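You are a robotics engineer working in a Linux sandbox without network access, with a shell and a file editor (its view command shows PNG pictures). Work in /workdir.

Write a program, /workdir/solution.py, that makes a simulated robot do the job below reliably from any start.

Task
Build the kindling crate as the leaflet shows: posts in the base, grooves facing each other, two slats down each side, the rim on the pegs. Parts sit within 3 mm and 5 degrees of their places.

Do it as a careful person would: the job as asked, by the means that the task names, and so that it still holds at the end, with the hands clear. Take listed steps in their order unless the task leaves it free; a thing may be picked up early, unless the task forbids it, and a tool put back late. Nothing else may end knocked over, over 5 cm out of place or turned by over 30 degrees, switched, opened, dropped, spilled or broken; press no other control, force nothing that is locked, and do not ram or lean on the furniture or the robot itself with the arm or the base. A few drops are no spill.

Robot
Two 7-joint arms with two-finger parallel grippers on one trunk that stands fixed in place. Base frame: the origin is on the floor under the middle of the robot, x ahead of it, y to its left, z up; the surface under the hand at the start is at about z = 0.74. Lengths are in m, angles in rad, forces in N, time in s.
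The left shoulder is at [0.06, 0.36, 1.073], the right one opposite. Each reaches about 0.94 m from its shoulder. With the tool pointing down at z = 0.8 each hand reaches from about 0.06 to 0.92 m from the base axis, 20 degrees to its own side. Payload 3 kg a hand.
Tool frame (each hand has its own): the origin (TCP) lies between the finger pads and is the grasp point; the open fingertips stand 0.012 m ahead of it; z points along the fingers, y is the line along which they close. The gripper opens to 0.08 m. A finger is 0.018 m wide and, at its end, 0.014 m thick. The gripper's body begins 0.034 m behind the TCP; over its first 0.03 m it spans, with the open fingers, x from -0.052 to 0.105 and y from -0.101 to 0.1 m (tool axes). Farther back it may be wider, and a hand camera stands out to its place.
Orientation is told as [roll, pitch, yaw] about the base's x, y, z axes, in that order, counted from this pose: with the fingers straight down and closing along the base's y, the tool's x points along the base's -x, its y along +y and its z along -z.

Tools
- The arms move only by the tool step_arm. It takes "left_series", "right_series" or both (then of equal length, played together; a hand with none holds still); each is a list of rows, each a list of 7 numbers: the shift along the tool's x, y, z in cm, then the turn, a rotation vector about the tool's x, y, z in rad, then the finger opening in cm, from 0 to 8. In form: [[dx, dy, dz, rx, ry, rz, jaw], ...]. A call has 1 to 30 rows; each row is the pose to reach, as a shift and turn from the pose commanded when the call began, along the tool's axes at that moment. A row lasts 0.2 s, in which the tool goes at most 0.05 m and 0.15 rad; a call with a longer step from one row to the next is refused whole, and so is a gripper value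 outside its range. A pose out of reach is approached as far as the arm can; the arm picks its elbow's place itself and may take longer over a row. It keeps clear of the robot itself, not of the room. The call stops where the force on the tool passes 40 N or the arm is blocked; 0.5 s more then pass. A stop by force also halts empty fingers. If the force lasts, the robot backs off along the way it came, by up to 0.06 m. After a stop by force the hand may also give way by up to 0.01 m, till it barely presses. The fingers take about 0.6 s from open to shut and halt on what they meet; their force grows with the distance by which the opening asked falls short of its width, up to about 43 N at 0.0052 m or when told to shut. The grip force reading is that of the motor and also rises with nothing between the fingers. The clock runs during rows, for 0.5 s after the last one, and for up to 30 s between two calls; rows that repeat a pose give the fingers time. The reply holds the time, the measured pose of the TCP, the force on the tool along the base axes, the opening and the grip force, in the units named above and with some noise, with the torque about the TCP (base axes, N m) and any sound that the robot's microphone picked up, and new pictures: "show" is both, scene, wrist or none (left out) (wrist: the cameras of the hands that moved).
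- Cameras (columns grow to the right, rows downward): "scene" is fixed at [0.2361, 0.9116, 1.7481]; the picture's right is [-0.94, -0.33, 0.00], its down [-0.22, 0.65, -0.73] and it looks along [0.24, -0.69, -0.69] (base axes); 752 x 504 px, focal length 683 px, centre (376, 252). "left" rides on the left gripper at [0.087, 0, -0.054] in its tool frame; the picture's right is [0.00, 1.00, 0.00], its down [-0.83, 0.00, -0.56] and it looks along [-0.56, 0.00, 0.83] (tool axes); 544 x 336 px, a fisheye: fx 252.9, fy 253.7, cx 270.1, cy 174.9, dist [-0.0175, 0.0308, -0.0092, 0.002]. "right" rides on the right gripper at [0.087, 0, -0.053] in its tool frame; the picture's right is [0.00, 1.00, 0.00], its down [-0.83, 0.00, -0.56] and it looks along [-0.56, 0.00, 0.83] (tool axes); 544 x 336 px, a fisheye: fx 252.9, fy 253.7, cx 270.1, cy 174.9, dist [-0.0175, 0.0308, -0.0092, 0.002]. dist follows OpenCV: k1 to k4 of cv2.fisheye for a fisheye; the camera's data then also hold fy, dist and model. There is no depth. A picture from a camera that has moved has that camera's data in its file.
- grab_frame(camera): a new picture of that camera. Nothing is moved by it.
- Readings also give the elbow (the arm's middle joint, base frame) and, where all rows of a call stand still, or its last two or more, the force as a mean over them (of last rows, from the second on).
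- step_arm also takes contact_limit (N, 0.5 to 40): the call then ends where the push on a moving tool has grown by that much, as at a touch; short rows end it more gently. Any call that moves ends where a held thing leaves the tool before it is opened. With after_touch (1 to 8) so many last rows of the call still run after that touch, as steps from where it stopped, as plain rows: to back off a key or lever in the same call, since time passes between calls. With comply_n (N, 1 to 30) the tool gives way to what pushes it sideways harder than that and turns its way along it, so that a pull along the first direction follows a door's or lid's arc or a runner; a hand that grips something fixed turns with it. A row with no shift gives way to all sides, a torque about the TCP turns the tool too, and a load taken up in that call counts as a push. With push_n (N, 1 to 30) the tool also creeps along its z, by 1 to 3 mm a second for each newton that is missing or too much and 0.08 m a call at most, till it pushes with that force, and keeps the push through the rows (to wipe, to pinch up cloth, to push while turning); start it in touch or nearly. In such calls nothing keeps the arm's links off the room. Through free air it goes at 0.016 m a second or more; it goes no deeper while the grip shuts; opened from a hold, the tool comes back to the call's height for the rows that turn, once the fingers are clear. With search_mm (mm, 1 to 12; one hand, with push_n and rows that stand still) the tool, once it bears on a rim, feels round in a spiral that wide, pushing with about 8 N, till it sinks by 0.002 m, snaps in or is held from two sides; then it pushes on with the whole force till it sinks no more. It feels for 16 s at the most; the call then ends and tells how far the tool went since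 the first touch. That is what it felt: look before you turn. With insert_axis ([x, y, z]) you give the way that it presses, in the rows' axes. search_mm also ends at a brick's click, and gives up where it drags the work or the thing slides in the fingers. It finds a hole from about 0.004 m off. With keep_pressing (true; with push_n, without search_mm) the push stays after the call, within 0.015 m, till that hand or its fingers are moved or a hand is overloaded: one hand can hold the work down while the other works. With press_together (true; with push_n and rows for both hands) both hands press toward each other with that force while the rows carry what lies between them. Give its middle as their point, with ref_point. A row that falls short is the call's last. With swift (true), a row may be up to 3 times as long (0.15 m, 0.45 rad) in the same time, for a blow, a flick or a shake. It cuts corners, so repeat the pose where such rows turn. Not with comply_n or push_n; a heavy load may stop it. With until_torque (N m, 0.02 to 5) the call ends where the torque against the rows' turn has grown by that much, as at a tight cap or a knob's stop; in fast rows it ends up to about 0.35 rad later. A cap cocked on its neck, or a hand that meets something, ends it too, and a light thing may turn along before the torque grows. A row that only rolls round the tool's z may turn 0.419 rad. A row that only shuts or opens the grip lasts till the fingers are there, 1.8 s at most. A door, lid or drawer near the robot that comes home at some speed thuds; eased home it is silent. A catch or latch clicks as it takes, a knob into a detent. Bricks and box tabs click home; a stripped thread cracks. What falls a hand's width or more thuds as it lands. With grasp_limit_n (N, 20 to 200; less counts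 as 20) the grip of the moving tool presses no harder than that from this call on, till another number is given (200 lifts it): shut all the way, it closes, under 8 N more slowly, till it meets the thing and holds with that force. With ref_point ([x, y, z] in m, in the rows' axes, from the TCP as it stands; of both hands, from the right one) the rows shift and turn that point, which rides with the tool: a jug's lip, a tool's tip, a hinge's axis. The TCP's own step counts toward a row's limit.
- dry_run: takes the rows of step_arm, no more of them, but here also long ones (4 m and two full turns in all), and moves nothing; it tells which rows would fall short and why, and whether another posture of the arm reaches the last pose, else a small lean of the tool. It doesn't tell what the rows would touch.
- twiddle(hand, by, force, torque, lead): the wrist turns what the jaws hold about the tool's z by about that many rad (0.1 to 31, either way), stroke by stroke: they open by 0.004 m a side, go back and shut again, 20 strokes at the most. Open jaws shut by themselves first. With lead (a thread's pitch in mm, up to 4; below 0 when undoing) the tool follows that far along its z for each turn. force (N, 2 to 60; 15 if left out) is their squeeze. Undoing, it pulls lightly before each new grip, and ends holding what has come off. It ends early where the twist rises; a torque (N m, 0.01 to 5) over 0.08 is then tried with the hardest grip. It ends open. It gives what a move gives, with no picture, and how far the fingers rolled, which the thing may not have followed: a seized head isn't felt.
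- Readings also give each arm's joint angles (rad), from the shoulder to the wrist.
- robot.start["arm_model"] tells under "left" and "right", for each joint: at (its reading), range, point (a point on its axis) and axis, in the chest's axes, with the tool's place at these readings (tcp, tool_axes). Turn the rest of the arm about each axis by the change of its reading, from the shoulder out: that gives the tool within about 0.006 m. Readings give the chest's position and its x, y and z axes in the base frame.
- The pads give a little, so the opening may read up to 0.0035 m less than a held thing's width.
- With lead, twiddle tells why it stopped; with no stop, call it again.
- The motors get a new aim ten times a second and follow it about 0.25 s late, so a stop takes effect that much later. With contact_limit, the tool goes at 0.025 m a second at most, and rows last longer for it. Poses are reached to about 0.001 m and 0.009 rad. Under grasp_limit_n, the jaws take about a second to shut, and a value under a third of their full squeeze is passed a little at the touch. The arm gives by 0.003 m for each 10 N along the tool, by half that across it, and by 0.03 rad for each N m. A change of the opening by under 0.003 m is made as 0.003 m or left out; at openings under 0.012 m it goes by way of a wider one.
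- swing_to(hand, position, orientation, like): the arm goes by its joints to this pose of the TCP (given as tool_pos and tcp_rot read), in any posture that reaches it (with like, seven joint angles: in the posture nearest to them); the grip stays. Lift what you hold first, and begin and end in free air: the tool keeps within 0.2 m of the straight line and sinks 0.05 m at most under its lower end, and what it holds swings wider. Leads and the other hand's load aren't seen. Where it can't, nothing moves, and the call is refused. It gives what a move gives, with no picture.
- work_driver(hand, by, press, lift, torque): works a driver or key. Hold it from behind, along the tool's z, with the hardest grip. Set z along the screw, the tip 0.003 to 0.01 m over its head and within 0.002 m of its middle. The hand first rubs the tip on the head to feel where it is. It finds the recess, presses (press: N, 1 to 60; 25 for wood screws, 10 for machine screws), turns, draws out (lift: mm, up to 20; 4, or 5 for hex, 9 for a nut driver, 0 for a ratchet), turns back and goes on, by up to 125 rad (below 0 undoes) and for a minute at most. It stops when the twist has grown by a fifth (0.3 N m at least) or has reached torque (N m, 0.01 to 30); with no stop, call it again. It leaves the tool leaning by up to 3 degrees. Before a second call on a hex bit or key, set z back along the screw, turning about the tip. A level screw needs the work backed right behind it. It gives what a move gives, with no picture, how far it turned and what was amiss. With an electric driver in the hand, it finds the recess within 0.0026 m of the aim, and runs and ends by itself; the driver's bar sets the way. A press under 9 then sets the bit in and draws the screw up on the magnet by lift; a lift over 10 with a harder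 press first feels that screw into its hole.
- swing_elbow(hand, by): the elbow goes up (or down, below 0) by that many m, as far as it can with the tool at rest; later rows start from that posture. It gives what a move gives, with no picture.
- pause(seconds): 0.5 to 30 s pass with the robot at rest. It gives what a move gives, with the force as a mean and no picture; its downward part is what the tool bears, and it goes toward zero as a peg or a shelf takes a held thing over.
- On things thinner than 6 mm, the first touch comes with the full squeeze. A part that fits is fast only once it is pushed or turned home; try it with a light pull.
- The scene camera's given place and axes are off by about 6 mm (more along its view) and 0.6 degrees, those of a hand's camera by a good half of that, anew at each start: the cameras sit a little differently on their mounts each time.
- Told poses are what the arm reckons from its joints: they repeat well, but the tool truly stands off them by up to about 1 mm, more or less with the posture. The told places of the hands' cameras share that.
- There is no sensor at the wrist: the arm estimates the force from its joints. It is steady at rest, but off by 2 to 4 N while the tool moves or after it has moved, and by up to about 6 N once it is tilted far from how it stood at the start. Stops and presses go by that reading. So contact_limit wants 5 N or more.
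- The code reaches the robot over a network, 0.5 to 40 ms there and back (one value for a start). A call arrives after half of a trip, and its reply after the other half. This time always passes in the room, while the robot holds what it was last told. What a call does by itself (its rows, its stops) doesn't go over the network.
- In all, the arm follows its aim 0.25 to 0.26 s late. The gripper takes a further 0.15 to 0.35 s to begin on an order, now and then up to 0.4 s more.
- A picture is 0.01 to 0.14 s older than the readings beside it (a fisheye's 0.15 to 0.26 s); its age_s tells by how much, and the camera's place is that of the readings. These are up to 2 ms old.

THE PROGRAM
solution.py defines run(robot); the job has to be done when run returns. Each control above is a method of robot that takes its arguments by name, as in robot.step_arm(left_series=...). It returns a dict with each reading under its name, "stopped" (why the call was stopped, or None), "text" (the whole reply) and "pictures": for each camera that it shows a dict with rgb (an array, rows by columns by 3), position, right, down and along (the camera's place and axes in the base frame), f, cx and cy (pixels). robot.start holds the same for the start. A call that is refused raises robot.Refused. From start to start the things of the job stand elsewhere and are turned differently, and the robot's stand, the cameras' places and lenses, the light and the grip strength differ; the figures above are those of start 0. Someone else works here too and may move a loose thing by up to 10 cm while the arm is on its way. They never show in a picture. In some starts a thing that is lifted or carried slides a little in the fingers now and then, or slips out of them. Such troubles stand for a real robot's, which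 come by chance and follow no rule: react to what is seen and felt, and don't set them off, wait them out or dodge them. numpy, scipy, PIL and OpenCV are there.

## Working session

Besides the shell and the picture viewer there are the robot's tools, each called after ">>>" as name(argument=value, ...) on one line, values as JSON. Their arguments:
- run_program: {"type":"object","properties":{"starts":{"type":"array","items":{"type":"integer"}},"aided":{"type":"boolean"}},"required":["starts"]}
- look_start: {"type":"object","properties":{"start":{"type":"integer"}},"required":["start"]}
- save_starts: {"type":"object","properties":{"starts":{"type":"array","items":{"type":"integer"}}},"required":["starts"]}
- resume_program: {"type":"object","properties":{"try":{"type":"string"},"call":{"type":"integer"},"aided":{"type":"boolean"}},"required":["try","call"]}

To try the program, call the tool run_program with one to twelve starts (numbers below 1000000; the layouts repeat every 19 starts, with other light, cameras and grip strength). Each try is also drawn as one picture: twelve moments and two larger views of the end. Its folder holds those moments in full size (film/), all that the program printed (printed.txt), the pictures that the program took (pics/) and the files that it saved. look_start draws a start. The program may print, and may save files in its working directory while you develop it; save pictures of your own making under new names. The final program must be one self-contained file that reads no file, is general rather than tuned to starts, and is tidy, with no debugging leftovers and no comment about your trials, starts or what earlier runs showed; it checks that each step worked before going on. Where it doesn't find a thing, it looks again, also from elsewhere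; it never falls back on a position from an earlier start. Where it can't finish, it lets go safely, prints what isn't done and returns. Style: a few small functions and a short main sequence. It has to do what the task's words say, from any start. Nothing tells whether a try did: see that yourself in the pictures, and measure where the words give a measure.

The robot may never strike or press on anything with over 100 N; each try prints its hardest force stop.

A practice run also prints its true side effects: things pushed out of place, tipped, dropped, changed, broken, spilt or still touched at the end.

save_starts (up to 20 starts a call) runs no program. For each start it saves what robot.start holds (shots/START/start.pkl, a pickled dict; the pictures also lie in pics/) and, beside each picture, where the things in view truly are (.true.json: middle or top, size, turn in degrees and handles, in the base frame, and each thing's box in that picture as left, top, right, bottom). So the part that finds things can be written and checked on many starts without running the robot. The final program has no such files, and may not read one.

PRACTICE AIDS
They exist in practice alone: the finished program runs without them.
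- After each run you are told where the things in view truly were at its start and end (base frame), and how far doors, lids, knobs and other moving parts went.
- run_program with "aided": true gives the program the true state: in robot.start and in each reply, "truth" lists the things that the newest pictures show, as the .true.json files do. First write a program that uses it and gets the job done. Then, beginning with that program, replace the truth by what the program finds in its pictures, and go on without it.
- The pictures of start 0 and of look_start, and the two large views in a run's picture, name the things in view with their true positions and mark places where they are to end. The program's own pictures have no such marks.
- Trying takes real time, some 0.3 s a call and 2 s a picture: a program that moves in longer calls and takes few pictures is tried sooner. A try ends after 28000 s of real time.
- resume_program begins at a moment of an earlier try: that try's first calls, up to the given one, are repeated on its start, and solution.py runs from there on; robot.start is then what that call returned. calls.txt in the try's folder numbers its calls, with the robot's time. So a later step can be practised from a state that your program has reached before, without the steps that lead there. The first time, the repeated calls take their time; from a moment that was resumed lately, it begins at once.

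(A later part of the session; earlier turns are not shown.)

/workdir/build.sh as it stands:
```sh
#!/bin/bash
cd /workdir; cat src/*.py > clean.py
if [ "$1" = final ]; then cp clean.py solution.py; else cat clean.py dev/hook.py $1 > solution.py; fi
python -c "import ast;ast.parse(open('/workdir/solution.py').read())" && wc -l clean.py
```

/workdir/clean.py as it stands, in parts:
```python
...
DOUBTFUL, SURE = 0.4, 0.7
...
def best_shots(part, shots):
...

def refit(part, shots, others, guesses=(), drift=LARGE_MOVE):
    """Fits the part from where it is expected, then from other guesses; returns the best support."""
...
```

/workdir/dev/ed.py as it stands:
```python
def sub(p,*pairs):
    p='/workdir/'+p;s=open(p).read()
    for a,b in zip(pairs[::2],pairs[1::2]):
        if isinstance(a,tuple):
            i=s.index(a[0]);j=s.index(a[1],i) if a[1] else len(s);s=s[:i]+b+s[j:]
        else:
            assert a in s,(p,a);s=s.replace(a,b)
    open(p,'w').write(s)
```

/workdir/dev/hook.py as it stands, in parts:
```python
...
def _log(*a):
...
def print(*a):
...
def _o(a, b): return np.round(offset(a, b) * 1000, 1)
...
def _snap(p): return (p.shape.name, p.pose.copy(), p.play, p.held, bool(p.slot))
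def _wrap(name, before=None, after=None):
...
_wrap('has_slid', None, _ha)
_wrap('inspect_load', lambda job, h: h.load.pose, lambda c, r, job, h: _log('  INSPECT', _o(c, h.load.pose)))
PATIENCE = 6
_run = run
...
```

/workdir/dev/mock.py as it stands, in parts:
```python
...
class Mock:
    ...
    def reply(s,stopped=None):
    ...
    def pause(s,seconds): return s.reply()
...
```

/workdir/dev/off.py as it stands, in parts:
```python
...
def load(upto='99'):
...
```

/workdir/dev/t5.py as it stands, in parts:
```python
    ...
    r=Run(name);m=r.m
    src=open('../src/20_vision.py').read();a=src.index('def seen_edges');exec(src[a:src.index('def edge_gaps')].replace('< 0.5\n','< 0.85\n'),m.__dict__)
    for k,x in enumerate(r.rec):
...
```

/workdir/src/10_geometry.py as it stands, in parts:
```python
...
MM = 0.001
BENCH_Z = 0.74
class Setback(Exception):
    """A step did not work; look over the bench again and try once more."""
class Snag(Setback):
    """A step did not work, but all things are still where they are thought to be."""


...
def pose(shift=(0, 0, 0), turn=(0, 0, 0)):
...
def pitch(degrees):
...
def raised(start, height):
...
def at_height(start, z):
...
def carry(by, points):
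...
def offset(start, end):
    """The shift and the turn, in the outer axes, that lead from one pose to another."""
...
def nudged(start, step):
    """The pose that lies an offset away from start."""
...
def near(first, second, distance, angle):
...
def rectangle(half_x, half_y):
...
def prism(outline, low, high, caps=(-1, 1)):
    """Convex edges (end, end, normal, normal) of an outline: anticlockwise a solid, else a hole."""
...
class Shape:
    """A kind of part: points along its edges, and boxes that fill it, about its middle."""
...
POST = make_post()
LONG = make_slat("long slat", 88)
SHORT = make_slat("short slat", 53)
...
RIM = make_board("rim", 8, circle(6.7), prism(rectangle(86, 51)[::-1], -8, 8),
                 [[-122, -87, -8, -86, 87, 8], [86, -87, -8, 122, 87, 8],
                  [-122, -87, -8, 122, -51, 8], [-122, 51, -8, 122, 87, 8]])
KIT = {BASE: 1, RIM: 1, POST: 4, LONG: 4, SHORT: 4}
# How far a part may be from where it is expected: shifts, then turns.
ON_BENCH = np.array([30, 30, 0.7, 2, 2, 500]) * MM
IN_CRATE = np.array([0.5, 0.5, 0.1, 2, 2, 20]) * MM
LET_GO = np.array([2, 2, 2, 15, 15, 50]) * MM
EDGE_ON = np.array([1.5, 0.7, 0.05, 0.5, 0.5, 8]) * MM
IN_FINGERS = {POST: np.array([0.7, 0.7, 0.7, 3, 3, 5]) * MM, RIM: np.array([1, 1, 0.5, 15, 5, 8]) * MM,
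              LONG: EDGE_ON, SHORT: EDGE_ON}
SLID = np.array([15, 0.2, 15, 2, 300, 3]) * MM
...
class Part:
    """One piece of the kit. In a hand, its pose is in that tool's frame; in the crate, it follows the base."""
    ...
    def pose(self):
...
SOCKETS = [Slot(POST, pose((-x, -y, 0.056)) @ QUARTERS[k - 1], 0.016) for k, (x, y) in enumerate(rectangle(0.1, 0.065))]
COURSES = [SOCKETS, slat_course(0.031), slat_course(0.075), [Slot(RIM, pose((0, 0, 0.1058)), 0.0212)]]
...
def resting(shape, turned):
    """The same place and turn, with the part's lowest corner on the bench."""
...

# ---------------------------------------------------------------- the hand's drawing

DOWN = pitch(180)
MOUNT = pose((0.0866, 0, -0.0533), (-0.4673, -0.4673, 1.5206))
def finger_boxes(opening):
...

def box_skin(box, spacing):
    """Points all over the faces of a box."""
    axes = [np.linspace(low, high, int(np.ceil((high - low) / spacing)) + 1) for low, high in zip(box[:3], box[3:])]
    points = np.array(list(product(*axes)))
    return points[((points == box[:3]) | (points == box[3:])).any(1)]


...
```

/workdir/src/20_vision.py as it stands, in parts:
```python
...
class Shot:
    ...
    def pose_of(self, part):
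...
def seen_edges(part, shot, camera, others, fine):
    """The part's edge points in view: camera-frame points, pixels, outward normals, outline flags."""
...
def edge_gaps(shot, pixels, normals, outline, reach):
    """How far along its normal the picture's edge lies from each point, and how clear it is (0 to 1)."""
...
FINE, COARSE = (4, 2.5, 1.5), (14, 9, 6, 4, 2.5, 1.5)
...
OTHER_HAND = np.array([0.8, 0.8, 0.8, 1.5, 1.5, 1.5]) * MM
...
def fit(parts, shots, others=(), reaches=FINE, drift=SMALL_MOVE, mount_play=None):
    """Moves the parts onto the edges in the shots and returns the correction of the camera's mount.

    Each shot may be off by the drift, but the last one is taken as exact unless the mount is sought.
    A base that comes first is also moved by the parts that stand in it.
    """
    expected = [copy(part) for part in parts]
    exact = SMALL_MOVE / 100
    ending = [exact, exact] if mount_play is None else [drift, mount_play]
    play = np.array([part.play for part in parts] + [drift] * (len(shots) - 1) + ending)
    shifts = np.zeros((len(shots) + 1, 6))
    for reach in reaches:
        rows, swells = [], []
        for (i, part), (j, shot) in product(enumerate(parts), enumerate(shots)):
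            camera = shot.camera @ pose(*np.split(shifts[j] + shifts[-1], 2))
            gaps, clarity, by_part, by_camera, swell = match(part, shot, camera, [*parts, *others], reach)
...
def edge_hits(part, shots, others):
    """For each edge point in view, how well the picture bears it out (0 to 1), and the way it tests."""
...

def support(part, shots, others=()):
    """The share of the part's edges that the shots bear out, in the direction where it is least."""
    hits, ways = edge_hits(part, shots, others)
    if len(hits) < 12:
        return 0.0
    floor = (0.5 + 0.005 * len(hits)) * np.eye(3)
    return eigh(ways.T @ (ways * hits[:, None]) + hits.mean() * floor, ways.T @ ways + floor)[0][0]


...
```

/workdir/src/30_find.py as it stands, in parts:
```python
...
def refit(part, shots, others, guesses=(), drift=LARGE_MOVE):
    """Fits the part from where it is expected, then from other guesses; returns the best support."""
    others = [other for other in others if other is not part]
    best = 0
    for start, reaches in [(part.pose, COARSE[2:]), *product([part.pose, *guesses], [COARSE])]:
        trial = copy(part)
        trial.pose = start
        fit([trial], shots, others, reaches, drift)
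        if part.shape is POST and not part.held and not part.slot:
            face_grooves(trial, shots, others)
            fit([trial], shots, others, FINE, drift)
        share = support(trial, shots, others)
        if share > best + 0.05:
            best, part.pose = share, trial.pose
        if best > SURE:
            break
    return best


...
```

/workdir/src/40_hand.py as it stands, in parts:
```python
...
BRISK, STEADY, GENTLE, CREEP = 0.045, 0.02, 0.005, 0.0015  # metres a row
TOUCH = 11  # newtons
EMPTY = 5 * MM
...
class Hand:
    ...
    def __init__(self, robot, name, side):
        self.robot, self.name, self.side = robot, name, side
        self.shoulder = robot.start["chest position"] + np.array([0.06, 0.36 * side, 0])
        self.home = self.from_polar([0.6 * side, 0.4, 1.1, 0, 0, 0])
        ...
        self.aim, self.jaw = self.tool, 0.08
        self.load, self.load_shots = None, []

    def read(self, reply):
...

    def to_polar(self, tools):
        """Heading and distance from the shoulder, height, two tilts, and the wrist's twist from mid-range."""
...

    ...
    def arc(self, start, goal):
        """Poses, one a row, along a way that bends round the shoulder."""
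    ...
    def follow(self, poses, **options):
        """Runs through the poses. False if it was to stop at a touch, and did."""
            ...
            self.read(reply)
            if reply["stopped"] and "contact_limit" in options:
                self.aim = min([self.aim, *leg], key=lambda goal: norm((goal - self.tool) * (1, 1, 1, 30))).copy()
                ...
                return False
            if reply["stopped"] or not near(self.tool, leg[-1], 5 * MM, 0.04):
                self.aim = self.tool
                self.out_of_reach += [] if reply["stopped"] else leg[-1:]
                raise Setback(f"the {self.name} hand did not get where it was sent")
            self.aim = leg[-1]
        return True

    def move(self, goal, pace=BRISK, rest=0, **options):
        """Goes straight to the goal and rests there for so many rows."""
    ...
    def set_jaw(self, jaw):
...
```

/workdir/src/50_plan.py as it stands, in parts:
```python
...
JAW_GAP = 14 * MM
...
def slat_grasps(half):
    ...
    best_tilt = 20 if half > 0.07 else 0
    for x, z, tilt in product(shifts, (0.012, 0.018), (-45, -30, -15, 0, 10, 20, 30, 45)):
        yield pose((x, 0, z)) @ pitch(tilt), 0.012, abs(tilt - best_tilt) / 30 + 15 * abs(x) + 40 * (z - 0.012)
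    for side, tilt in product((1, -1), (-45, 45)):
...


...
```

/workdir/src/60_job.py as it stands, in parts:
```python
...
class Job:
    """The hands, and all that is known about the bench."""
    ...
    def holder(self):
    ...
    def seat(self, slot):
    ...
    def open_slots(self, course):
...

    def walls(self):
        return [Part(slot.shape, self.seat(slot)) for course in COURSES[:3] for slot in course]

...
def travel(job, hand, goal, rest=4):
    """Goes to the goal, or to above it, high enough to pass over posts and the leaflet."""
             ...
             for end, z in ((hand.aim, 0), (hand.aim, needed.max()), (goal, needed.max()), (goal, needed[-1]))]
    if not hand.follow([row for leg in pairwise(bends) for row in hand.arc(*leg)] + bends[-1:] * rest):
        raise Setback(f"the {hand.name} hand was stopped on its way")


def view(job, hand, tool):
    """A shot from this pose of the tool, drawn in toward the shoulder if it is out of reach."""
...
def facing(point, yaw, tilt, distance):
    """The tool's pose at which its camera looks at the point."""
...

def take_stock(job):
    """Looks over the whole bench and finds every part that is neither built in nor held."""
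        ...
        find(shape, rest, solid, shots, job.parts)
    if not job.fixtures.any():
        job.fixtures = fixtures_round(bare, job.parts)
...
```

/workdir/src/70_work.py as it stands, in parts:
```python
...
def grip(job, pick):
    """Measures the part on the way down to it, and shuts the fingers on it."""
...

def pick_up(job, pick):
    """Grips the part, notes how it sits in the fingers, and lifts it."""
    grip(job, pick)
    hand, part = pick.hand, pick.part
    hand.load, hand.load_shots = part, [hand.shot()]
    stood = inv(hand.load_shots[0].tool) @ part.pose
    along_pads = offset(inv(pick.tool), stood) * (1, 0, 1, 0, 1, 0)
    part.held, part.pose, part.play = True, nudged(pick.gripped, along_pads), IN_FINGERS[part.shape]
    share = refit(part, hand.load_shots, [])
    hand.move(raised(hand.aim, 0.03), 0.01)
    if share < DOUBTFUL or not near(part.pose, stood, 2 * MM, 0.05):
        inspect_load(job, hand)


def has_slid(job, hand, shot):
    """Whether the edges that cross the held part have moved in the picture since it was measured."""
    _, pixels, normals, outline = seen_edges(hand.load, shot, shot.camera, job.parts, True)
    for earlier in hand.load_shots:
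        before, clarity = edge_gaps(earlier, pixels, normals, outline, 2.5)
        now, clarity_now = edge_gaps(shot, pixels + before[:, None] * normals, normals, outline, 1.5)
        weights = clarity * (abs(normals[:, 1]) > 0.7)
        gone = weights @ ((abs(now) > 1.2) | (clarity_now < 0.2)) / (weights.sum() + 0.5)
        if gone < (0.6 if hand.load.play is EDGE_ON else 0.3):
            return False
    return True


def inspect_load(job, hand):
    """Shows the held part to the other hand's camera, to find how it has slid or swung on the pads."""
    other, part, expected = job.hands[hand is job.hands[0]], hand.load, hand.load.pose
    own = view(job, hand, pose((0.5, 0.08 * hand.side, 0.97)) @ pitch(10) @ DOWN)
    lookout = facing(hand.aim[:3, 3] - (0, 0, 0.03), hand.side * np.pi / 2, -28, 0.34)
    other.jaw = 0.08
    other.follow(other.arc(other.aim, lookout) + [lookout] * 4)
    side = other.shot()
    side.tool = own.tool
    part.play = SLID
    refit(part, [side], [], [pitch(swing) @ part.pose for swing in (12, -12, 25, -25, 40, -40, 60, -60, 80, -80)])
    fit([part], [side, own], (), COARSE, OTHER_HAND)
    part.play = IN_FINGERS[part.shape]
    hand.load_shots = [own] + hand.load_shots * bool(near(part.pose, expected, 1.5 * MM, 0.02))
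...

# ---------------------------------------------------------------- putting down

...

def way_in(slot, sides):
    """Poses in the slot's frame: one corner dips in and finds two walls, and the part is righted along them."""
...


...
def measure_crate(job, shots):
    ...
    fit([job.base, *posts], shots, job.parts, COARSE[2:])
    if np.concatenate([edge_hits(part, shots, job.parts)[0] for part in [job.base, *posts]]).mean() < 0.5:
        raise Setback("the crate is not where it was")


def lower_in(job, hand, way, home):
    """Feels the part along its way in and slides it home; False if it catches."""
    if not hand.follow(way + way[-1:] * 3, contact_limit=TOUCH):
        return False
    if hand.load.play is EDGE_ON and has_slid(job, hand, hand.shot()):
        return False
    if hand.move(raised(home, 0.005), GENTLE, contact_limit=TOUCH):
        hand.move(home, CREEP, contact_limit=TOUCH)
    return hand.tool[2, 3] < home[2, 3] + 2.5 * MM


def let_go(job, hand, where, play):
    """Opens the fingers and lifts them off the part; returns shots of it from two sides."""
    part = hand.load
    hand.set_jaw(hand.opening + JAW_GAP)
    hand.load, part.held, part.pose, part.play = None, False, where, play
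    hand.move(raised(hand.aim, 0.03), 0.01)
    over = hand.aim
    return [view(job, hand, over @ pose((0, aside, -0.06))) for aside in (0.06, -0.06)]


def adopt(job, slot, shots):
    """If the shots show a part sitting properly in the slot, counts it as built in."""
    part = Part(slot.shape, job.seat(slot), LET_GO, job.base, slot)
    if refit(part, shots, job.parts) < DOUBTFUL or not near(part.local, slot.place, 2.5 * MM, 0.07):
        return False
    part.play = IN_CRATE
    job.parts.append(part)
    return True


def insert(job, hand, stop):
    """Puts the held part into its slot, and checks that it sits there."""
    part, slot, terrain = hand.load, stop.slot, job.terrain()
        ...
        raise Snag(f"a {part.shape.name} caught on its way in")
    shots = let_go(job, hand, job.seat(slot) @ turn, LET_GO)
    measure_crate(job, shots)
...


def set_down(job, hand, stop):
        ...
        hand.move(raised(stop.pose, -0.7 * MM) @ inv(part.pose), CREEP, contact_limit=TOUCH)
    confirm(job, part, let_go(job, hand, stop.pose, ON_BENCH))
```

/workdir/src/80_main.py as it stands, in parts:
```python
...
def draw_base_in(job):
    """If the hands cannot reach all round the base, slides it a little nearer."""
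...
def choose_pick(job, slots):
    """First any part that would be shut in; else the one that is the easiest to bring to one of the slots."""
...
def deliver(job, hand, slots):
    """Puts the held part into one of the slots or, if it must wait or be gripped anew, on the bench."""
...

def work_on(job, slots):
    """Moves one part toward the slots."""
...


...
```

```bash
cd /workdir && export OMP_NUM_THREADS=1 && python - <<'E'
import sys;sys.path.insert(0,'dev')
from ed import sub
sub('src/10_geometry.py',
"ON_BENCH = np.array([30, 30, 0.7, 2, 2, 500]) * MM","ON_BENCH = np.array([30, 30, 0.3, 1.5, 1.5, 500]) * MM",
"""IN_FINGERS = {POST: np.array([0.7, 0.7, 0.7, 3, 3, 5]) * MM, RIM: np.array([1, 1, 0.5, 15, 5, 8]) * MM,""",
"""IN_FINGERS = {POST: np.array([1.5, 0.7, 3, 3, 15, 5]) * MM, RIM: np.array([1.5, 1, 3, 15, 15, 8]) * MM,""",
"""

# ---------------------------------------------------------------- the hand's drawing""",'''

def settled(shape, where):
    """The nearest pose at which the part lies flat on the bench."""
    up = where[:3, abs(where[2, :3]).argmax()]
    return resting(shape, nudged(where, np.r_[0, 0, 0, np.cross(up * np.sign(up[2]), (0, 0, 1))]))


# ---------------------------------------------------------------- the hand's drawing''',
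"def box_skin(",'''def gripper(opening):
    """The gripper as a thing that hides its load from the other hand."""
    boxes = [*finger_boxes(opening) / MM, [-23, -104, -115, 23, 104, -31]]
    part = Part(Shape("gripper", prism(rectangle(23, 104), -115, -31), boxes, 50), pose())
    part.held = True
    return part


def box_skin(''')
sub('src/20_vision.py',
"""    expected = [copy(part) for part in parts]
""","""    expected = [Part(part.shape, settled(part.shape, part.pose)) if part.play is ON_BENCH else copy(part)
                for part in parts]
""")
sub('src/40_hand.py',
"""            if reply["stopped"] or not near(self.tool, leg[-1], 5 * MM, 0.04):
                self.aim = self.tool
                self.out_of_reach += [] if reply["stopped"] else leg[-1:]
                raise Setback(f"the {self.name} hand did not get where it was sent")
            self.aim = leg[-1]
""","""            if reply["stopped"] or not near(self.tool, leg[-1], (12 if options else 5) * MM, 0.04):
                self.aim = self.tool
                self.out_of_reach += [] if reply["stopped"] else leg[-1:]
                raise Setback(reply["stopped"] or f"the {self.name} hand fell short")
            self.aim = leg[-1]
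            if options and self.tool[2, 3] > self.aim[2, 3] + 2.5 * MM:
                return False
""",'and "contact_limit" in options:','and options:')
sub('src/50_plan.py',
"product(shifts, (0.012, 0.018),","product(shifts, (0.007, 0.012, 0.018),","40 * (z - 0.012)","60 * (z - 0.007)")
sub('src/60_job.py',
"""    if not hand.follow([row for leg in pairwise(bends) for row in hand.arc(*leg)] + bends[-1:] * rest):
        raise Setback(f"the {hand.name} hand was stopped on its way")
""","""    hand.follow([row for leg in pairwise(bends) for row in hand.arc(*leg)] + bends[-1:] * rest)
""",
"def take_stock(job):",'''def adopt(job, slot, shots):
    """If the shots show a part sitting in the slot, counts it as built in."""
    part = Part(slot.shape, job.seat(slot), LET_GO, job.base, slot)
    fit([part], shots, job.parts)
    if agreement([part], shots, job.parts) < 0.5 or not near(part.local, slot.place, 3 * MM, 0.08):
        return False
    part.local, part.play = slot.place, IN_CRATE
    job.parts.append(part)
    return True


def take_stock(job):''',
"""    if not job.fixtures.any():""","""    for slot in job.due():
        if sum(part.shape is slot.shape for part in job.parts) < KIT[slot.shape]:
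            adopt(job, slot, best_shots(job.base, shots))
    if not job.fixtures.any():""",
"""    def walls(self):""",'''    def due(self):
        """The open slots of the lowest course that is not complete."""
        return next(filter(None, map(self.open_slots, COURSES)), [])

    def walls(self):''')
sub('src/10_geometry.py',"LET_GO = np.array([2, 2, 2, 15, 15, 50]) * MM","LET_GO = np.array([1, 1, 0.5, 5, 5, 15]) * MM")
sub('src/20_vision.py',"def support(",'''def agreement(parts, shots, others):
    """The share of the parts' edges that the shots bear out."""
    hits = np.concatenate([edge_hits(part, shots, others)[0] for part in parts])
    return hits.sum() / (len(hits) + 5)


def support(''')
sub('src/70_work.py',
("def pick_up","# ---------------------------------------------------------------- putting down"),'''def pick_up(job, pick):
    """Grips the part, notes how it sits in the fingers, and lifts it."""
    grip(job, pick)
    hand, part = pick.hand, pick.part
    hand.load, hand.load_width, hand.load_shots = part, hand.opening, [hand.shot()]
    stood = inv(hand.load_shots[0].tool) @ part.pose
    expected = nudged(pick.gripped, offset(inv(pick.tool), stood) * (1, 0, 1, 0, 1, 0))
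    part.held, part.pose, part.play = True, expected, IN_FINGERS[part.shape]
    fit([part], hand.load_shots, job.parts, COARSE[2:])
    hand.move(raised(hand.aim, 0.03), 0.01)
    if abs(stood[1, :3]).max() < 0.99 or not near(part.pose, expected, 2.5 * MM, 0.05):
        inspect_load(job, hand)


def has_slid(job, hand, shot):
    """Whether the held part's edges have moved in the picture since it was measured."""
    _, pixels, normals, outline = seen_edges(hand.load, shot, shot.camera, job.parts, True)
    across = abs(normals[:, 1]) > 0.7
    for earlier in hand.load_shots:
        before, clarity = edge_gaps(earlier, pixels, normals, outline, 2.5)
        (gaps, here), (_, nearby) = (edge_gaps(shot, pixels + before[:, None] * normals, normals, outline, reach)
                                     for reach in (2, 12))
        moved = clarity * ((abs(gaps) > 1.5) | (here < 0.2)) * (outline | (nearby > 0.5))
        if moved[across].sum() < 0.3 * clarity[across].sum() + 0.2 and moved.sum() < 0.5 * clarity.sum():
            return False
    return True


def inspect_load(job, hand):
    """Shows the held part to the other hand's camera, to find how it has slid or swung on the pads."""
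    other, part, expected = job.hands[hand is job.hands[0]], hand.load, hand.load.pose
    own = view(job, hand, pose((0.5, 0.08 * hand.side, 0.97)) @ pitch(10) @ DOWN)
    lookout = facing(hand.aim[:3, 3] - (0, 0, 0.03), hand.side * np.pi / 2, -28, 0.34)
    other.jaw = 0.08
    other.follow(other.arc(other.aim, lookout) + [lookout] * 4)
    side = other.shot()
    side.tool = own.tool
    part.play, hiding = SLID, [gripper(hand.opening)]
    swings = [pitch(angle * sign) @ part.pose for angle, sign in product((12, 25, 40, 60, 80), (1, -1))]
    refit(part, [side], hiding, swings)
    fit([part], [side, own], hiding, COARSE[2:], OTHER_HAND)
    part.play = IN_FINGERS[part.shape]
    hand.load_shots = [own] + hand.load_shots * bool(near(part.pose, expected, 1.5 * MM, 0.02))


def check_load(job, hand, shot):
    """Measures the held part anew. A slat shows only its top edge, so the other hand has to look if it slid."""
    part = hand.load
    if hand.lost_hold():
        raise Setback(f"a {part.shape.name} slipped out of the fingers")
    if part.play is EDGE_ON:
        known = not has_slid(job, hand, shot)
    else:
        sunk = [inv(shot.tool) @ raised(shot.pose_of(part), -depth * MM) for depth in (5, 10)]
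        known = refit(part, [shot], job.parts, sunk) > DOUBTFUL or not has_slid(job, hand, shot)
    if not known:
        hand.load_shots.append(shot)
        raise Snag(f"a {part.shape.name} slid in the fingers")
    fit([part], [shot], job.parts)


''',
("LEADS = ","def way_in"),'''LEADS = {POST: ((10.5, 10.5, -63), 15, 15), LONG: ((88, 6, -22), 2.2, 27), SHORT: ((53, 6, -22), 3.5, 27),
         RIM: ((0, 0, 0), 0, 0)}
# That corner's way from over the opening (mm), with the shares of the pitch and the roll that are left.
ENTRY = np.array([[-2, -2.5, 8, 1, 1], [-2, -2.5, -3, 1, 1], [2.2, -2.5, -3, 1, 1], [2.2, -2.5, -3, 0, 1],
                  [0, 1.2, -3, 0, 1], [0, 2, -3, 0, 0], [0, 0, -3, 0, 0], [0, 0, -10, 0, 0]])


''',
"    if np.concatenate([edge_hits(part, shots, job.parts)[0] for part in [job.base, *posts]]).mean() < 0.5:","    if agreement([job.base, *posts], shots, job.parts) < 0.5:",
("def lower_in","def insert"),'''def lower_in(job, hand, way, home):
    """Feels the part along its way in and slides it home; False if it catches."""
    if not hand.follow(way + way[-1:] * 3, contact_limit=TOUCH):
        return False
    if hand.load.play is EDGE_ON:
        shot = hand.shot()
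        if has_slid(job, hand, shot):
            hand.load_shots.append(shot)
            return False
    if hand.move(raised(home, 0.005), GENTLE, contact_limit=TOUCH):
        hand.move(raised(home, -0.5 * MM), CREEP, contact_limit=TOUCH)
    return hand.tool[2, 3] < home[2, 3] + 5.5 * MM


def let_go(job, hand, where):
    """Opens the fingers and lifts them off the part; returns shots of it from two sides."""
    part = hand.load
    hand.set_jaw(hand.opening + JAW_GAP)
    hand.load, part.held, part.pose, part.play = None, False, where, ON_BENCH
    hand.move(raised(hand.aim, 0.03), 0.01)
    over = hand.aim
    return [view(job, hand, over @ pose((0, aside, -0.06))) for aside in (0.08, -0.08)]


''',
"let_go(job, hand, job.seat(slot) @ turn, LET_GO)","let_go(job, hand, job.seat(slot) @ turn)",
"let_go(job, hand, stop.pose, ON_BENCH)","let_go(job, hand, stop.pose)")
sub('src/40_hand.py',"self.load, self.load_shots = None, []","self.load, self.load_width, self.load_shots = None, 0, []",
"    def to_polar(",'''    def lost_hold(self):
        return abs(self.opening - self.load_width) > 4 * MM

    def to_polar(''')
sub('src/10_geometry.py',"A step did not work, but all things are still where they are thought to be.","The held part may have moved in the fingers; measure it and try once more.")
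sub('src/80_main.py',
("def work_on",None),'''def work_on(job):
    """Moves one part toward its place."""
    if len(job.open_slots(SOCKETS)) == 4:
        draw_base_in(job)
    pick = choose_pick(job, job.due())
    pick_up(job, pick)
    for _ in range(4):
        try:
            return deliver(job, pick.hand, job.due())
        except Snag as snag:
            print(f"Looking again: {snag}.")
            inspect_load(job, pick.hand)
    raise Setback(f"a {pick.part.shape.name} has to be gripped anew")


def free_hand(job, hand):
    """Puts down whatever the hand still holds."""
    hand.read(hand.robot.pause(seconds=1.5))
    if not hand.lost_hold():
        inspect_load(job, hand)
        return deliver(job, hand, [])
    if hand.opening > EMPTY:
        hand.move(at_height(hand.aim, BENCH_Z + 0.02), GENTLE, contact_limit=TOUCH)
    job.parts.remove(hand.load)
    hand.load = None
    hand.set_jaw(hand.opening + JAW_GAP)


def fill_one(job):
    """Works until one more slot is filled; False if that keeps failing."""
    slots = job.due()
    for _ in range(PATIENCE):
        try:
            if job.holder():
                free_hand(job, job.holder())
            if job.stale:
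                take_stock(job)
            if job.due() == slots:
                work_on(job)
        except Setback as setback:
            print(f"Trying again: {setback}.")
            job.stale = True
        if job.due() != slots:
            return True
    return False


def run(robot):
    job = Job(robot)
    while job.due() and fill_one(job):
        pass
    for hand in job.hands:
        travel(job, hand, hand.home, 0)
''')
sub('dev/hook.py',"PATIENCE = 6","""_wrap('adopt', lambda job, sl, shots: _REC.append(dict(kind='adopt', n=_S['n'], part=_snap(Part(sl.shape, job.seat(sl))), out=job.seat(sl), shots=[(s.id, s.hand.mount) for s in shots], others=[_snap(o) for o in job.parts])),
      lambda c, r, job, sl, shots: _log('  adopt#%d' % (len(_REC) - 1), r, _S.get('agr')))
_wrap('agreement', None, lambda c, r, parts, *a: _S.update(agr='%.2f %s' % (r, _o(parts[0].slot.place, parts[0].local) if parts[0].slot else '')))
def _truth(h):
    T = [t for t in _S['truth'] or [] if h.load and t['name'].endswith(h.load.shape.name)]
    if not T: return ''
    t = min(T, key=lambda t: norm(t['centre'] - h.tool[:3, 3])); w = h.tool @ h.load.pose
    return 'true-est %s tilt %s/%.1f' % (np.round((carry(inv(h.tool), np.array(t['centre'])) - h.load.pose[:3, 3]) * 1000, 1), t['tilt'], np.degrees(np.arccos(abs(w[2, 2]))))
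_wrap('check_load', None, lambda c, r, job, h, s: _log('     load', _truth(h)))
PATIENCE = 4""","_o(c, h.load.pose)))","_o(c, h.load.pose), _truth(h)))")
E
./build.sh; (timeout 560 python dev/mock.py 0 3 10 > /tmp/m0.txt 2>&1 & timeout 560 python dev/mock.py 6 12 4 > /tmp/m8.txt 2>&1; wait); cat /tmp/m0.txt /tmp/m8.txt
```

```text
1353 clean.py
calls 439 pics 121 real 47 cpu 47 seated 13
== start 0  score 13
calls 429 pics 115 real 42 cpu 42 seated 13
== start 3  score 13
calls 451 pics 121 real 56 cpu 56 seated 13
== start 10  score 13
[129] Trying again: a post is not where it was.
[150] Trying again: a post is not where it was.
calls 467 pics 133 real 51 cpu 51 seated 13
== start 6  score 13
[98] Trying again: a post is not where it was.
[120] Trying again: a post is not where it was.
[145] Trying again: a post is not where it was.
[169] Trying again: a post is not where it was.
calls 172 pics 57 real 30 cpu 30 seated 1
== start 12  score 1
calls 443 pics 121 real 51 cpu 50 seated 13
== start 4  score 13
```

```bash
cd /workdir && export OMP_NUM_THREADS=1 && grep -B3 "PRINT" runs/mock12/log.txt runs/mock6/log.txt | cut -c1-170 | head -32
```

```text
runs/mock12/log.txt-[94 141s] PICK post (0.5920 0.3731 0.8030 | 0.0 0.0 71.9) left cost 4.1 grasp (-0.0000 0.0000 0.0330 | -0.0 -0.0 0.0)
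runs/mock12/log.txt-[98 152s]   refit#33 post  [30] sup 0.80 [  -0.    -0.     0.     1.2   -0.9 1571.5]
runs/mock12/log.txt-[98 152s]   gripped w 0.05 F 0
runs/mock12/log.txt:[98 152s] PRINT Trying again: a post is not where it was.
--
runs/mock12/log.txt-[116 182s] PICK post (0.7949 0.4817 0.8030 | -0.0 -0.0 -86.0) left cost 4.1 grasp (0.0000 -0.0000 0.0330 | 0.0 -0.0 0.0)
runs/mock12/log.txt-[120 190s]   refit#49 post  [39] sup 0.93 [    0.1     0.4     0.      0.2    -1.1 -1571.4]
runs/mock12/log.txt-[120 190s]   gripped w 0.05 F 0
runs/mock12/log.txt:[120 190s] PRINT Trying again: a post is not where it was.
--
runs/mock12/log.txt-[140 226s] PICK post (0.7949 0.4821 0.8030 | -0.0 0.0 -85.9) left cost 4.1 grasp (0.0000 0.0000 0.0330 | -0.0 -0.0 -0.0)
runs/mock12/log.txt-[145 238s]   refit#64 post  [48] sup 0.92 [    0.1    -0.1     0.1     0.2     0.1 -1574.1]
runs/mock12/log.txt-[145 238s]   gripped w 0.05 F 0
runs/mock12/log.txt:[145 238s] PRINT Trying again: a post is not where it was.
--
runs/mock12/log.txt-[164 267s] PICK post (0.6171 0.4969 0.8030 | -0.0 0.0 -15.2) left cost 4.1 grasp (-0.0000 -0.0000 0.0330 | 0.0 -0.0 90.0)
runs/mock12/log.txt-[169 279s]   refit#89 post  [57] sup 0.79 [   -0.1     0.1    -0.     -0.1    -1.3 -1571.5]
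runs/mock12/log.txt-[169 279s]   gripped w 0.05 F 0
runs/mock12/log.txt:[169 279s] PRINT Trying again: a post is not where it was.
--
runs/mock6/log.txt-[126 188s] PICK post (0.3491 0.3891 0.8028 | -0.0 -0.0 28.3) left cost 5.0 grasp (-0.0000 0.0000 0.0310 | 0.0 -20.0 180.0)
runs/mock6/log.txt-[129 194s]   refit#45 post  [38] sup 0.74 [    0.     -0.      0.2     1.4     0.3 -1573.7]
runs/mock6/log.txt-[129 194s]   gripped w 0.05 F 0
runs/mock6/log.txt:[129 194s] PRINT Trying again: a post is not where it was.
--
runs/mock6/log.txt-[147 222s] PICK post (0.3492 0.3894 0.8029 | -0.0 0.0 -151.9) left cost 4.9 grasp (-0.0000 0.0000 0.0300 | -0.0 30.0 90.0)
runs/mock6/log.txt-[150 229s]   refit#68 post  [47] sup 0.87 [  -0.3   -0.4    0.1   -0.6    0.2 1575.3]
runs/mock6/log.txt-[150 229s]   gripped w 0.05 F 0
runs/mock6/log.txt:[150 229s] PRINT Trying again: a post is not where it was.
```

```bash
cd /workdir && export OMP_NUM_THREADS=1 && python - <<'E'
import sys;sys.path.insert(0,'dev')
from ed import sub
sub('src/30_find.py',"if part.shape is POST and not part.held and not part.slot:","if part.shape is POST and len(shots) > 1:")
E
./build.sh; (timeout 560 python dev/mock.py 12 15 7 > /tmp/m0.txt 2>&1 & timeout 560 python dev/mock.py 6 16 1 > /tmp/m8.txt 2>&1; wait); cat /tmp/m0.txt /tmp/m8.txt
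```

```text
1353 clean.py
[101] Trying again: a post is not where it was.
[126] Trying again: a post is not where it was.
[154] Trying again: a post is not where it was.
[181] Trying again: a post is not where it was.
calls 184 pics 61 real 31 cpu 31 seated 1
== start 12  score 1
[76] Trying again: a post is not where it was.
[126] Trying again: a post is not where it was.
calls 482 pics 136 real 56 cpu 55 seated 13
== start 15  score 13
[119] Trying again: a post is not where it was.
[225] Trying again: a long slat is not where it was.
[251] Trying again: a long slat is not where it was.
[275] Trying again: a long slat is not where it was.
[297] Trying again: a long slat is not where it was.
calls 300 pics 93 real 40 cpu 40 seated 5
== start 7  score 5
[132] Trying again: a post is not where it was.
[156] Trying again: a post is not where it was.
calls 473 pics 135 real 55 cpu 54 seated 13
== start 6  score 13
calls 449 pics 121 real 50 cpu 50 seated 13
== start 16  score 13
calls 425 pics 115 real 43 cpu 43 seated 13
== start 1  score 13
```

>>> run_program(starts=[0,3,6,1,12,15], aided=true)

```text
start 0: the program ran to its end; ended at 873 s after 466 calls; force stops 0; side effects: none; picture: runs/013_start0/film.png
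truly, at the start (base frame, m): crate base middle [0.518, -0.1, 0.749], turned 4.0 degrees; grooved post middle [0.578, 0.062, 0.803], turned 63.0 degrees; grooved post middle [0.508, 0.271, 0.803], turned -61.0 degrees; grooved post middle [0.507, 0.102, 0.803], turned -118.0 degrees; grooved post middle [0.393, 0.377, 0.803], turned 55.0 degrees; long slat middle [0.374, -0.399, 0.762], turned 70.0 degrees; long slat middle [0.766, -0.315, 0.762], turned -147.0 degrees; long slat middle [0.74, -0.006, 0.762], turned 91.0 degrees; long slat middle [0.594, -0.304, 0.762], turned -98.0 degrees; short slat middle [0.413, -0.243, 0.762], turned -21.0 degrees; short slat middle [0.776, -0.193, 0.762], turned 84.0 degrees; short slat middle [0.486, -0.324, 0.762], turned -146.0 degrees; short slat middle [0.618, -0.476, 0.762], turned -54.0 degrees; crate rim middle [0.699, 0.269, 0.748], turned -143.0 degrees
truly, at the end (base frame, m): crate base middle [0.519, -0.1, 0.749], turned 4.0 degrees; grooved post middle [0.414, -0.043, 0.805], turned -85.0 degrees; grooved post middle [0.425, -0.172, 0.805], turned 4.0 degrees; grooved post middle [0.614, -0.027, 0.805], turned -176.0 degrees; grooved post middle [0.624, -0.157, 0.805], turned 94.0 degrees; long slat middle [0.524, -0.165, 0.78], turned 5.0 degrees; long slat middle [0.513, -0.035, 0.78], turned -176.0 degrees; long slat middle [0.524, -0.165, 0.824], turned 5.0 degrees; long slat middle [0.513, -0.035, 0.824], turned -176.0 degrees; short slat middle [0.42, -0.108, 0.824], turned 95.0 degrees; short slat middle [0.619, -0.091, 0.78], turned 95.0 degrees; short slat middle [0.619, -0.091, 0.824], turned -86.0 degrees; short slat middle [0.419, -0.107, 0.78], turned -85.0 degrees; crate rim middle [0.519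, -0.1, 0.855], turned -175.0 degrees
[233] Looking again: a short slat caught on its way in.
[410] Looking again: a short slat slid in the fingers.
calls 466 pics 129 real 1776 cpu 35 seated 13

start 3: the program ran to its end; ended at 965 s after 494 calls; force stops 0; side effects: none; picture: runs/013_start3/film.png
truly, at the start (base frame, m): crate base middle [0.65, -0.059, 0.749], turned 148.0 degrees; grooved post middle [0.455, 0.101, 0.803], turned 75.0 degrees; grooved post middle [0.401, -0.068, 0.803], turned 85.0 degrees; grooved post middle [0.434, 0.368, 0.803], turned 81.0 degrees; grooved post middle [0.358, 0.223, 0.803], turned 93.0 degrees; long slat middle [0.323, -0.159, 0.762], turned -91.0 degrees; long slat middle [0.537, -0.358, 0.762], turned -111.0 degrees; long slat middle [0.459, -0.2, 0.762], turned 88.0 degrees; long slat middle [0.611, -0.42, 0.762], turned 93.0 degrees; short slat middle [0.918, -0.307, 0.762], turned 17.0 degrees; short slat middle [0.687, -0.285, 0.762], turned -94.0 degrees; short slat middle [0.785, -0.297, 0.762], turned -6.0 degrees; short slat middle [0.843, -0.411, 0.762], turned -71.0 degrees; crate rim middle [0.672, 0.248, 0.748], turned -88.0 degrees; leaflet middle [0.969, -0.05, 0.873], turned -90.0 degrees
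truly, at the end (base frame, m): crate base middle [0.649, -0.06, 0.749], turned 148.0 degrees; grooved post middle [0.599, 0.049, 0.805], turned -122.0 degrees; grooved post middle [0.53, -0.061, 0.805], turned -32.0 degrees; grooved post middle [0.769, -0.058, 0.805], turned 148.0 degrees; grooved post middle [0.7, -0.167, 0.805], turned 58.0 degrees; long slat middle [0.614, -0.114, 0.78], turned 148.0 degrees; long slat middle [0.683, -0.004, 0.824], turned 148.0 degrees; long slat middle [0.614, -0.114, 0.824], turned -32.0 degrees; long slat middle [0.683, -0.004, 0.78], turned -32.0 degrees; short slat middle [0.564, -0.006, 0.824], turned -122.0 degrees; short slat middle [0.565, -0.006, 0.78], turned -122.0 degrees; short slat middle [0.735, -0.112, 0.78], turned 58.0 degrees; short slat middle [0.734, -0.113, 0.824], turned -122.0 degrees; crate rim middle [0.65, -0.06, 0.855], turned 148.0 degrees
[312] Trying again: a long slat is not where it was.
[402] Looking again: a short slat slid in the fingers.
[439] Looking again: a short slat slid in the fingers.
calls 494 pics 137 real 1897 cpu 39 seated 13

start 6: the program ran to its end; ended at 831 s after 442 calls; force stops 0; side effects: none; picture: runs/013_start6/film.png
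truly, at the start (base frame, m): crate base middle [0.561, -0.05, 0.749], turned -90.0 degrees; grooved post middle [0.502, 0.294, 0.803], turned 26.0 degrees; grooved post middle [0.387, 0.115, 0.803], turned 165.0 degrees; grooved post middle [0.349, 0.389, 0.803], turned -62.0 degrees; grooved post middle [0.431, 0.285, 0.803], turned -74.0 degrees; long slat middle [0.496, -0.322, 0.762], turned -68.0 degrees; long slat middle [0.406, -0.317, 0.762], turned -76.0 degrees; long slat middle [0.378, -0.096, 0.762], turned 101.0 degrees; long slat middle [0.588, -0.468, 0.762], turned -71.0 degrees; short slat middle [0.767, -0.072, 0.762], turned 1.0 degrees; short slat middle [0.723, -0.03, 0.762], turned 4.0 degrees; short slat middle [0.659, -0.273, 0.762], turned -80.0 degrees; short slat middle [0.818, -0.333, 0.762], turned -163.0 degrees; crate rim middle [0.681, 0.305, 0.748], turned -119.0 degrees
truly, at the end (base frame, m): crate base middle [0.561, -0.049, 0.749], turned -90.0 degrees; grooved post middle [0.625, 0.05, 0.805], turned -180.0 degrees; grooved post middle [0.495, -0.15, 0.805], turned 0.0 degrees; grooved post middle [0.625, -0.15, 0.805], turned 90.0 degrees; grooved post middle [0.496, 0.05, 0.805], turned -90.0 degrees; long slat middle [0.626, -0.05, 0.78], turned -90.0 degrees; long slat middle [0.495, -0.05, 0.824], turned 90.0 degrees; long slat middle [0.495, -0.05, 0.78], turned 90.0 degrees; long slat middle [0.625, -0.051, 0.824], turned -90.0 degrees; short slat middle [0.561, 0.05, 0.824], turned -180.0 degrees; short slat middle [0.561, -0.15, 0.824], turned 0.0 degrees; short slat middle [0.56, 0.05, 0.78], turned 0.0 degrees; short slat middle [0.56, -0.149, 0.78], turned 180.0 degrees; crate rim middle [0.56, -0.05, 0.855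], turned 90.0 degrees
[381] Looking again: a short slat caught on its way in.
calls 442 pics 120 real 1623 cpu 32 seated 13

start 1: the program ran to its end; ended at 903 s after 445 calls; force stops 0; side effects: none; picture: runs/013_start1/film.png
truly, at the start (base frame, m): crate base middle [0.409, -0.023, 0.749], turned -1.0 degrees; grooved post middle [0.617, 0.056, 0.803], turned 146.0 degrees; grooved post middle [0.384, 0.139, 0.803], turned 143.0 degrees; grooved post middle [0.401, 0.368, 0.803], turned 82.0 degrees; grooved post middle [0.524, 0.306, 0.803], turned 46.0 degrees; long slat middle [0.461, -0.314, 0.762], turned 93.0 degrees; long slat middle [0.753, -0.184, 0.762], turned 170.0 degrees; long slat middle [0.626, -0.263, 0.762], turned -94.0 degrees; long slat middle [0.533, -0.333, 0.762], turned 89.0 degrees; short slat middle [0.757, -0.273, 0.762], turned 61.0 degrees; short slat middle [0.764, -0.136, 0.762], turned 3.0 degrees; short slat middle [0.629, -0.026, 0.762], turned -156.0 degrees; short slat middle [0.757, -0.417, 0.762], turned 4.0 degrees; crate rim middle [0.722, 0.235, 0.748], turned 174.0 degrees
truly, at the end (base frame, m): crate base middle [0.41, -0.022, 0.749], turned -1.0 degrees; grooved post middle [0.508, -0.089, 0.805], turned 89.0 degrees; grooved post middle [0.31, 0.044, 0.805], turned -91.0 degrees; grooved post middle [0.308, -0.085, 0.805], turned -1.0 degrees; grooved post middle [0.51, 0.041, 0.805], turned 179.0 degrees; long slat middle [0.41, 0.043, 0.78], turned -1.0 degrees; long slat middle [0.753, -0.184, 0.762], turned 170.0 degrees; long slat middle [0.408, -0.087, 0.78], turned 179.0 degrees; long slat middle [0.533, -0.333, 0.762], turned 89.0 degrees; short slat middle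 [0.309, -0.02, 0.78], turned 89.0 degrees; short slat middle [0.764, -0.136, 0.762], turned 3.0 degrees; short slat middle [0.51, -0.024, 0.824], turned -91.0 degrees; short slat middle [0.509, -0.024, 0.78], turned 89.0 degrees; crate rim middle [0.722, 0.235, 0.748], turned 174.0 degrees
[276] Trying again: a long slat is not where it was.
[296] Trying again: a long slat is not where it was.
[321] Trying again: a long slat is not where it was.
[376] Trying again: a long slat is not where it was.
[396] Trying again: a long slat is not where it was.
[421] Trying again: a long slat is not where it was.
[443] Trying again: a long slat is not where it was.
calls 445 pics 139 real 1641 cpu 46 seated 9

start 12: the program ran to its end; ended at 1193 s after 607 calls; force stops 0; side effects: none; picture: runs/013_start12/film.png
truly, at the start (base frame, m): crate base middle [0.674, 0.102, 0.749], turned -91.0 degrees; grooved post middle [0.617, 0.497, 0.803], turned -105.0 degrees; grooved post middle [0.545, 0.173, 0.803], turned 71.0 degrees; grooved post middle [0.592, 0.373, 0.803], turned 162.0 degrees; grooved post middle [0.795, 0.482, 0.803], turned -176.0 degrees; long slat middle [0.821, -0.116, 0.762], turned -16.0 degrees; long slat middle [0.515, -0.193, 0.762], turned -101.0 degrees; long slat middle [0.684, -0.14, 0.762], turned -85.0 degrees; long slat middle [0.849, 0.029, 0.762], turned 113.0 degrees; short slat middle [0.504, 0.068, 0.762], turned 158.0 degrees; short slat middle [0.911, -0.299, 0.762], turned 160.0 degrees; short slat middle [0.593, -0.133, 0.762], turned 50.0 degrees; short slat middle [0.796, -0.241, 0.762], turned 115.0 degrees; crate rim middle [0.868, 0.312, 0.748], turned -91.0 degrees
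truly, at the end (base frame, m): crate base middle [0.673, 0.101, 0.749], turned -89.0 degrees; grooved post middle [0.739, 0.002, 0.805], turned 91.0 degrees; grooved post middle [0.609, 0.0, 0.805], turned 1.0 degrees; grooved post middle [0.606, 0.2, 0.805], turned -89.0 degrees; grooved post middle [0.737, 0.202, 0.805], turned 180.0 degrees; long slat middle [0.738, 0.101, 0.824], turned 91.0 degrees; long slat middle [0.738, 0.101, 0.78], turned -89.0 degrees; long slat middle [0.607, 0.1, 0.824], turned -89.0 degrees; long slat middle [0.607, 0.099, 0.78], turned 91.0 degrees; short slat middle [0.671, 0.201, 0.78], turned 0.0 degrees; short slat middle [0.673, 0.0, 0.824], turned -179.0 degrees; short slat middle [0.671, 0.201, 0.824], turned 1.0 degrees; short slat middle [0.673, 0.001, 0.78], turned -179.0 degrees; crate rim middle [0.672, 0.101, 0.855], turned 91.0 degrees
[257] Looking again: a short slat caught on its way in.
[269] Looking again: a short slat slid in the fingers.
[350] Looking again: a short slat caught on its way in.
[382] Trying again: a long slat is not where it was.
[502] Trying again: the crate is not where it was.
[554] Trying again: stopped in row 4 (left hand): the held thing left the tool; the commanded pose is now the measured one.
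calls 607 pics 171 real 2286 cpu 43 seated 13

start 15: the program ran to its end; ended at 967 s after 469 calls; force stops 0; side effects: none; picture: runs/013_start15/film.png
truly, at the start (base frame, m): crate base middle [0.588, 0.091, 0.749], turned -97.0 degrees; grooved post middle [0.348, 0.228, 0.803], turned -49.0 degrees; grooved post middle [0.483, 0.287, 0.803], turned -32.0 degrees; grooved post middle [0.3, 0.401, 0.803], turned 94.0 degrees; grooved post middle [0.444, 0.381, 0.803], turned -56.0 degrees; long slat middle [0.511, -0.179, 0.762], turned -78.0 degrees; long slat middle [0.326, 0.047, 0.762], turned -96.0 degrees; long slat middle [0.581, -0.145, 0.762], turned 86.0 degrees; long slat middle [0.627, -0.163, 0.762], turned -85.0 degrees; short slat middle [0.757, 0.02, 0.762], turned 143.0 degrees; short slat middle [0.758, -0.202, 0.762], turned 135.0 degrees; short slat middle [0.858, -0.296, 0.762], turned -75.0 degrees; short slat middle [0.597, -0.363, 0.762], turned 109.0 degrees; crate rim middle [0.644, 0.411, 0.748], turned 74.0 degrees; leaflet middle [0.931, 0.159, 0.873], turned -85.0 degrees
truly, at the end (base frame, m): crate base middle [0.588, 0.09, 0.749], turned -96.0 degrees; grooved post middle [0.642, -0.017, 0.805], turned 84.0 degrees; grooved post middle [0.512, -0.003, 0.805], turned -6.0 degrees; grooved post middle [0.535, 0.196, 0.805], turned -95.0 degrees; grooved post middle [0.664, 0.182, 0.805], turned 173.0 degrees; long slat middle [0.653, 0.081, 0.78], turned -96.0 degrees; long slat middle [0.524, 0.096, 0.78], turned -96.0 degrees; long slat middle [0.581, -0.145, 0.762], turned 86.0 degrees; long slat middle [0.524, 0.097, 0.824], turned -97.0 degrees; short slat middle [0.757, 0.02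, 0.762], turned 143.0 degrees; short slat middle [0.599, 0.189, 0.78], turned -6.0 degrees; short slat middle [0.858, -0.296, 0.762], turned -75.0 degrees; short slat middle [0.577, -0.009, 0.78], turned 174.0 degrees; crate rim middle [0.644, 0.411, 0.748], turned 74.0 degrees
[188] Trying again: the left hand fell short.
[211] Trying again: the left hand fell short.
[246] Looking again: a short slat slid in the fingers.
[277] Trying again: the left hand fell short.
[339] Looking again: a short slat slid in the fingers.
[395] Trying again: the left hand fell short.
[417] Trying again: a long slat is not where it was.
[442] Trying again: a long slat is not where it was.
[466] Trying again: a long slat is not where it was.
calls 469 pics 143 real 1654 cpu 49 seated 9
```

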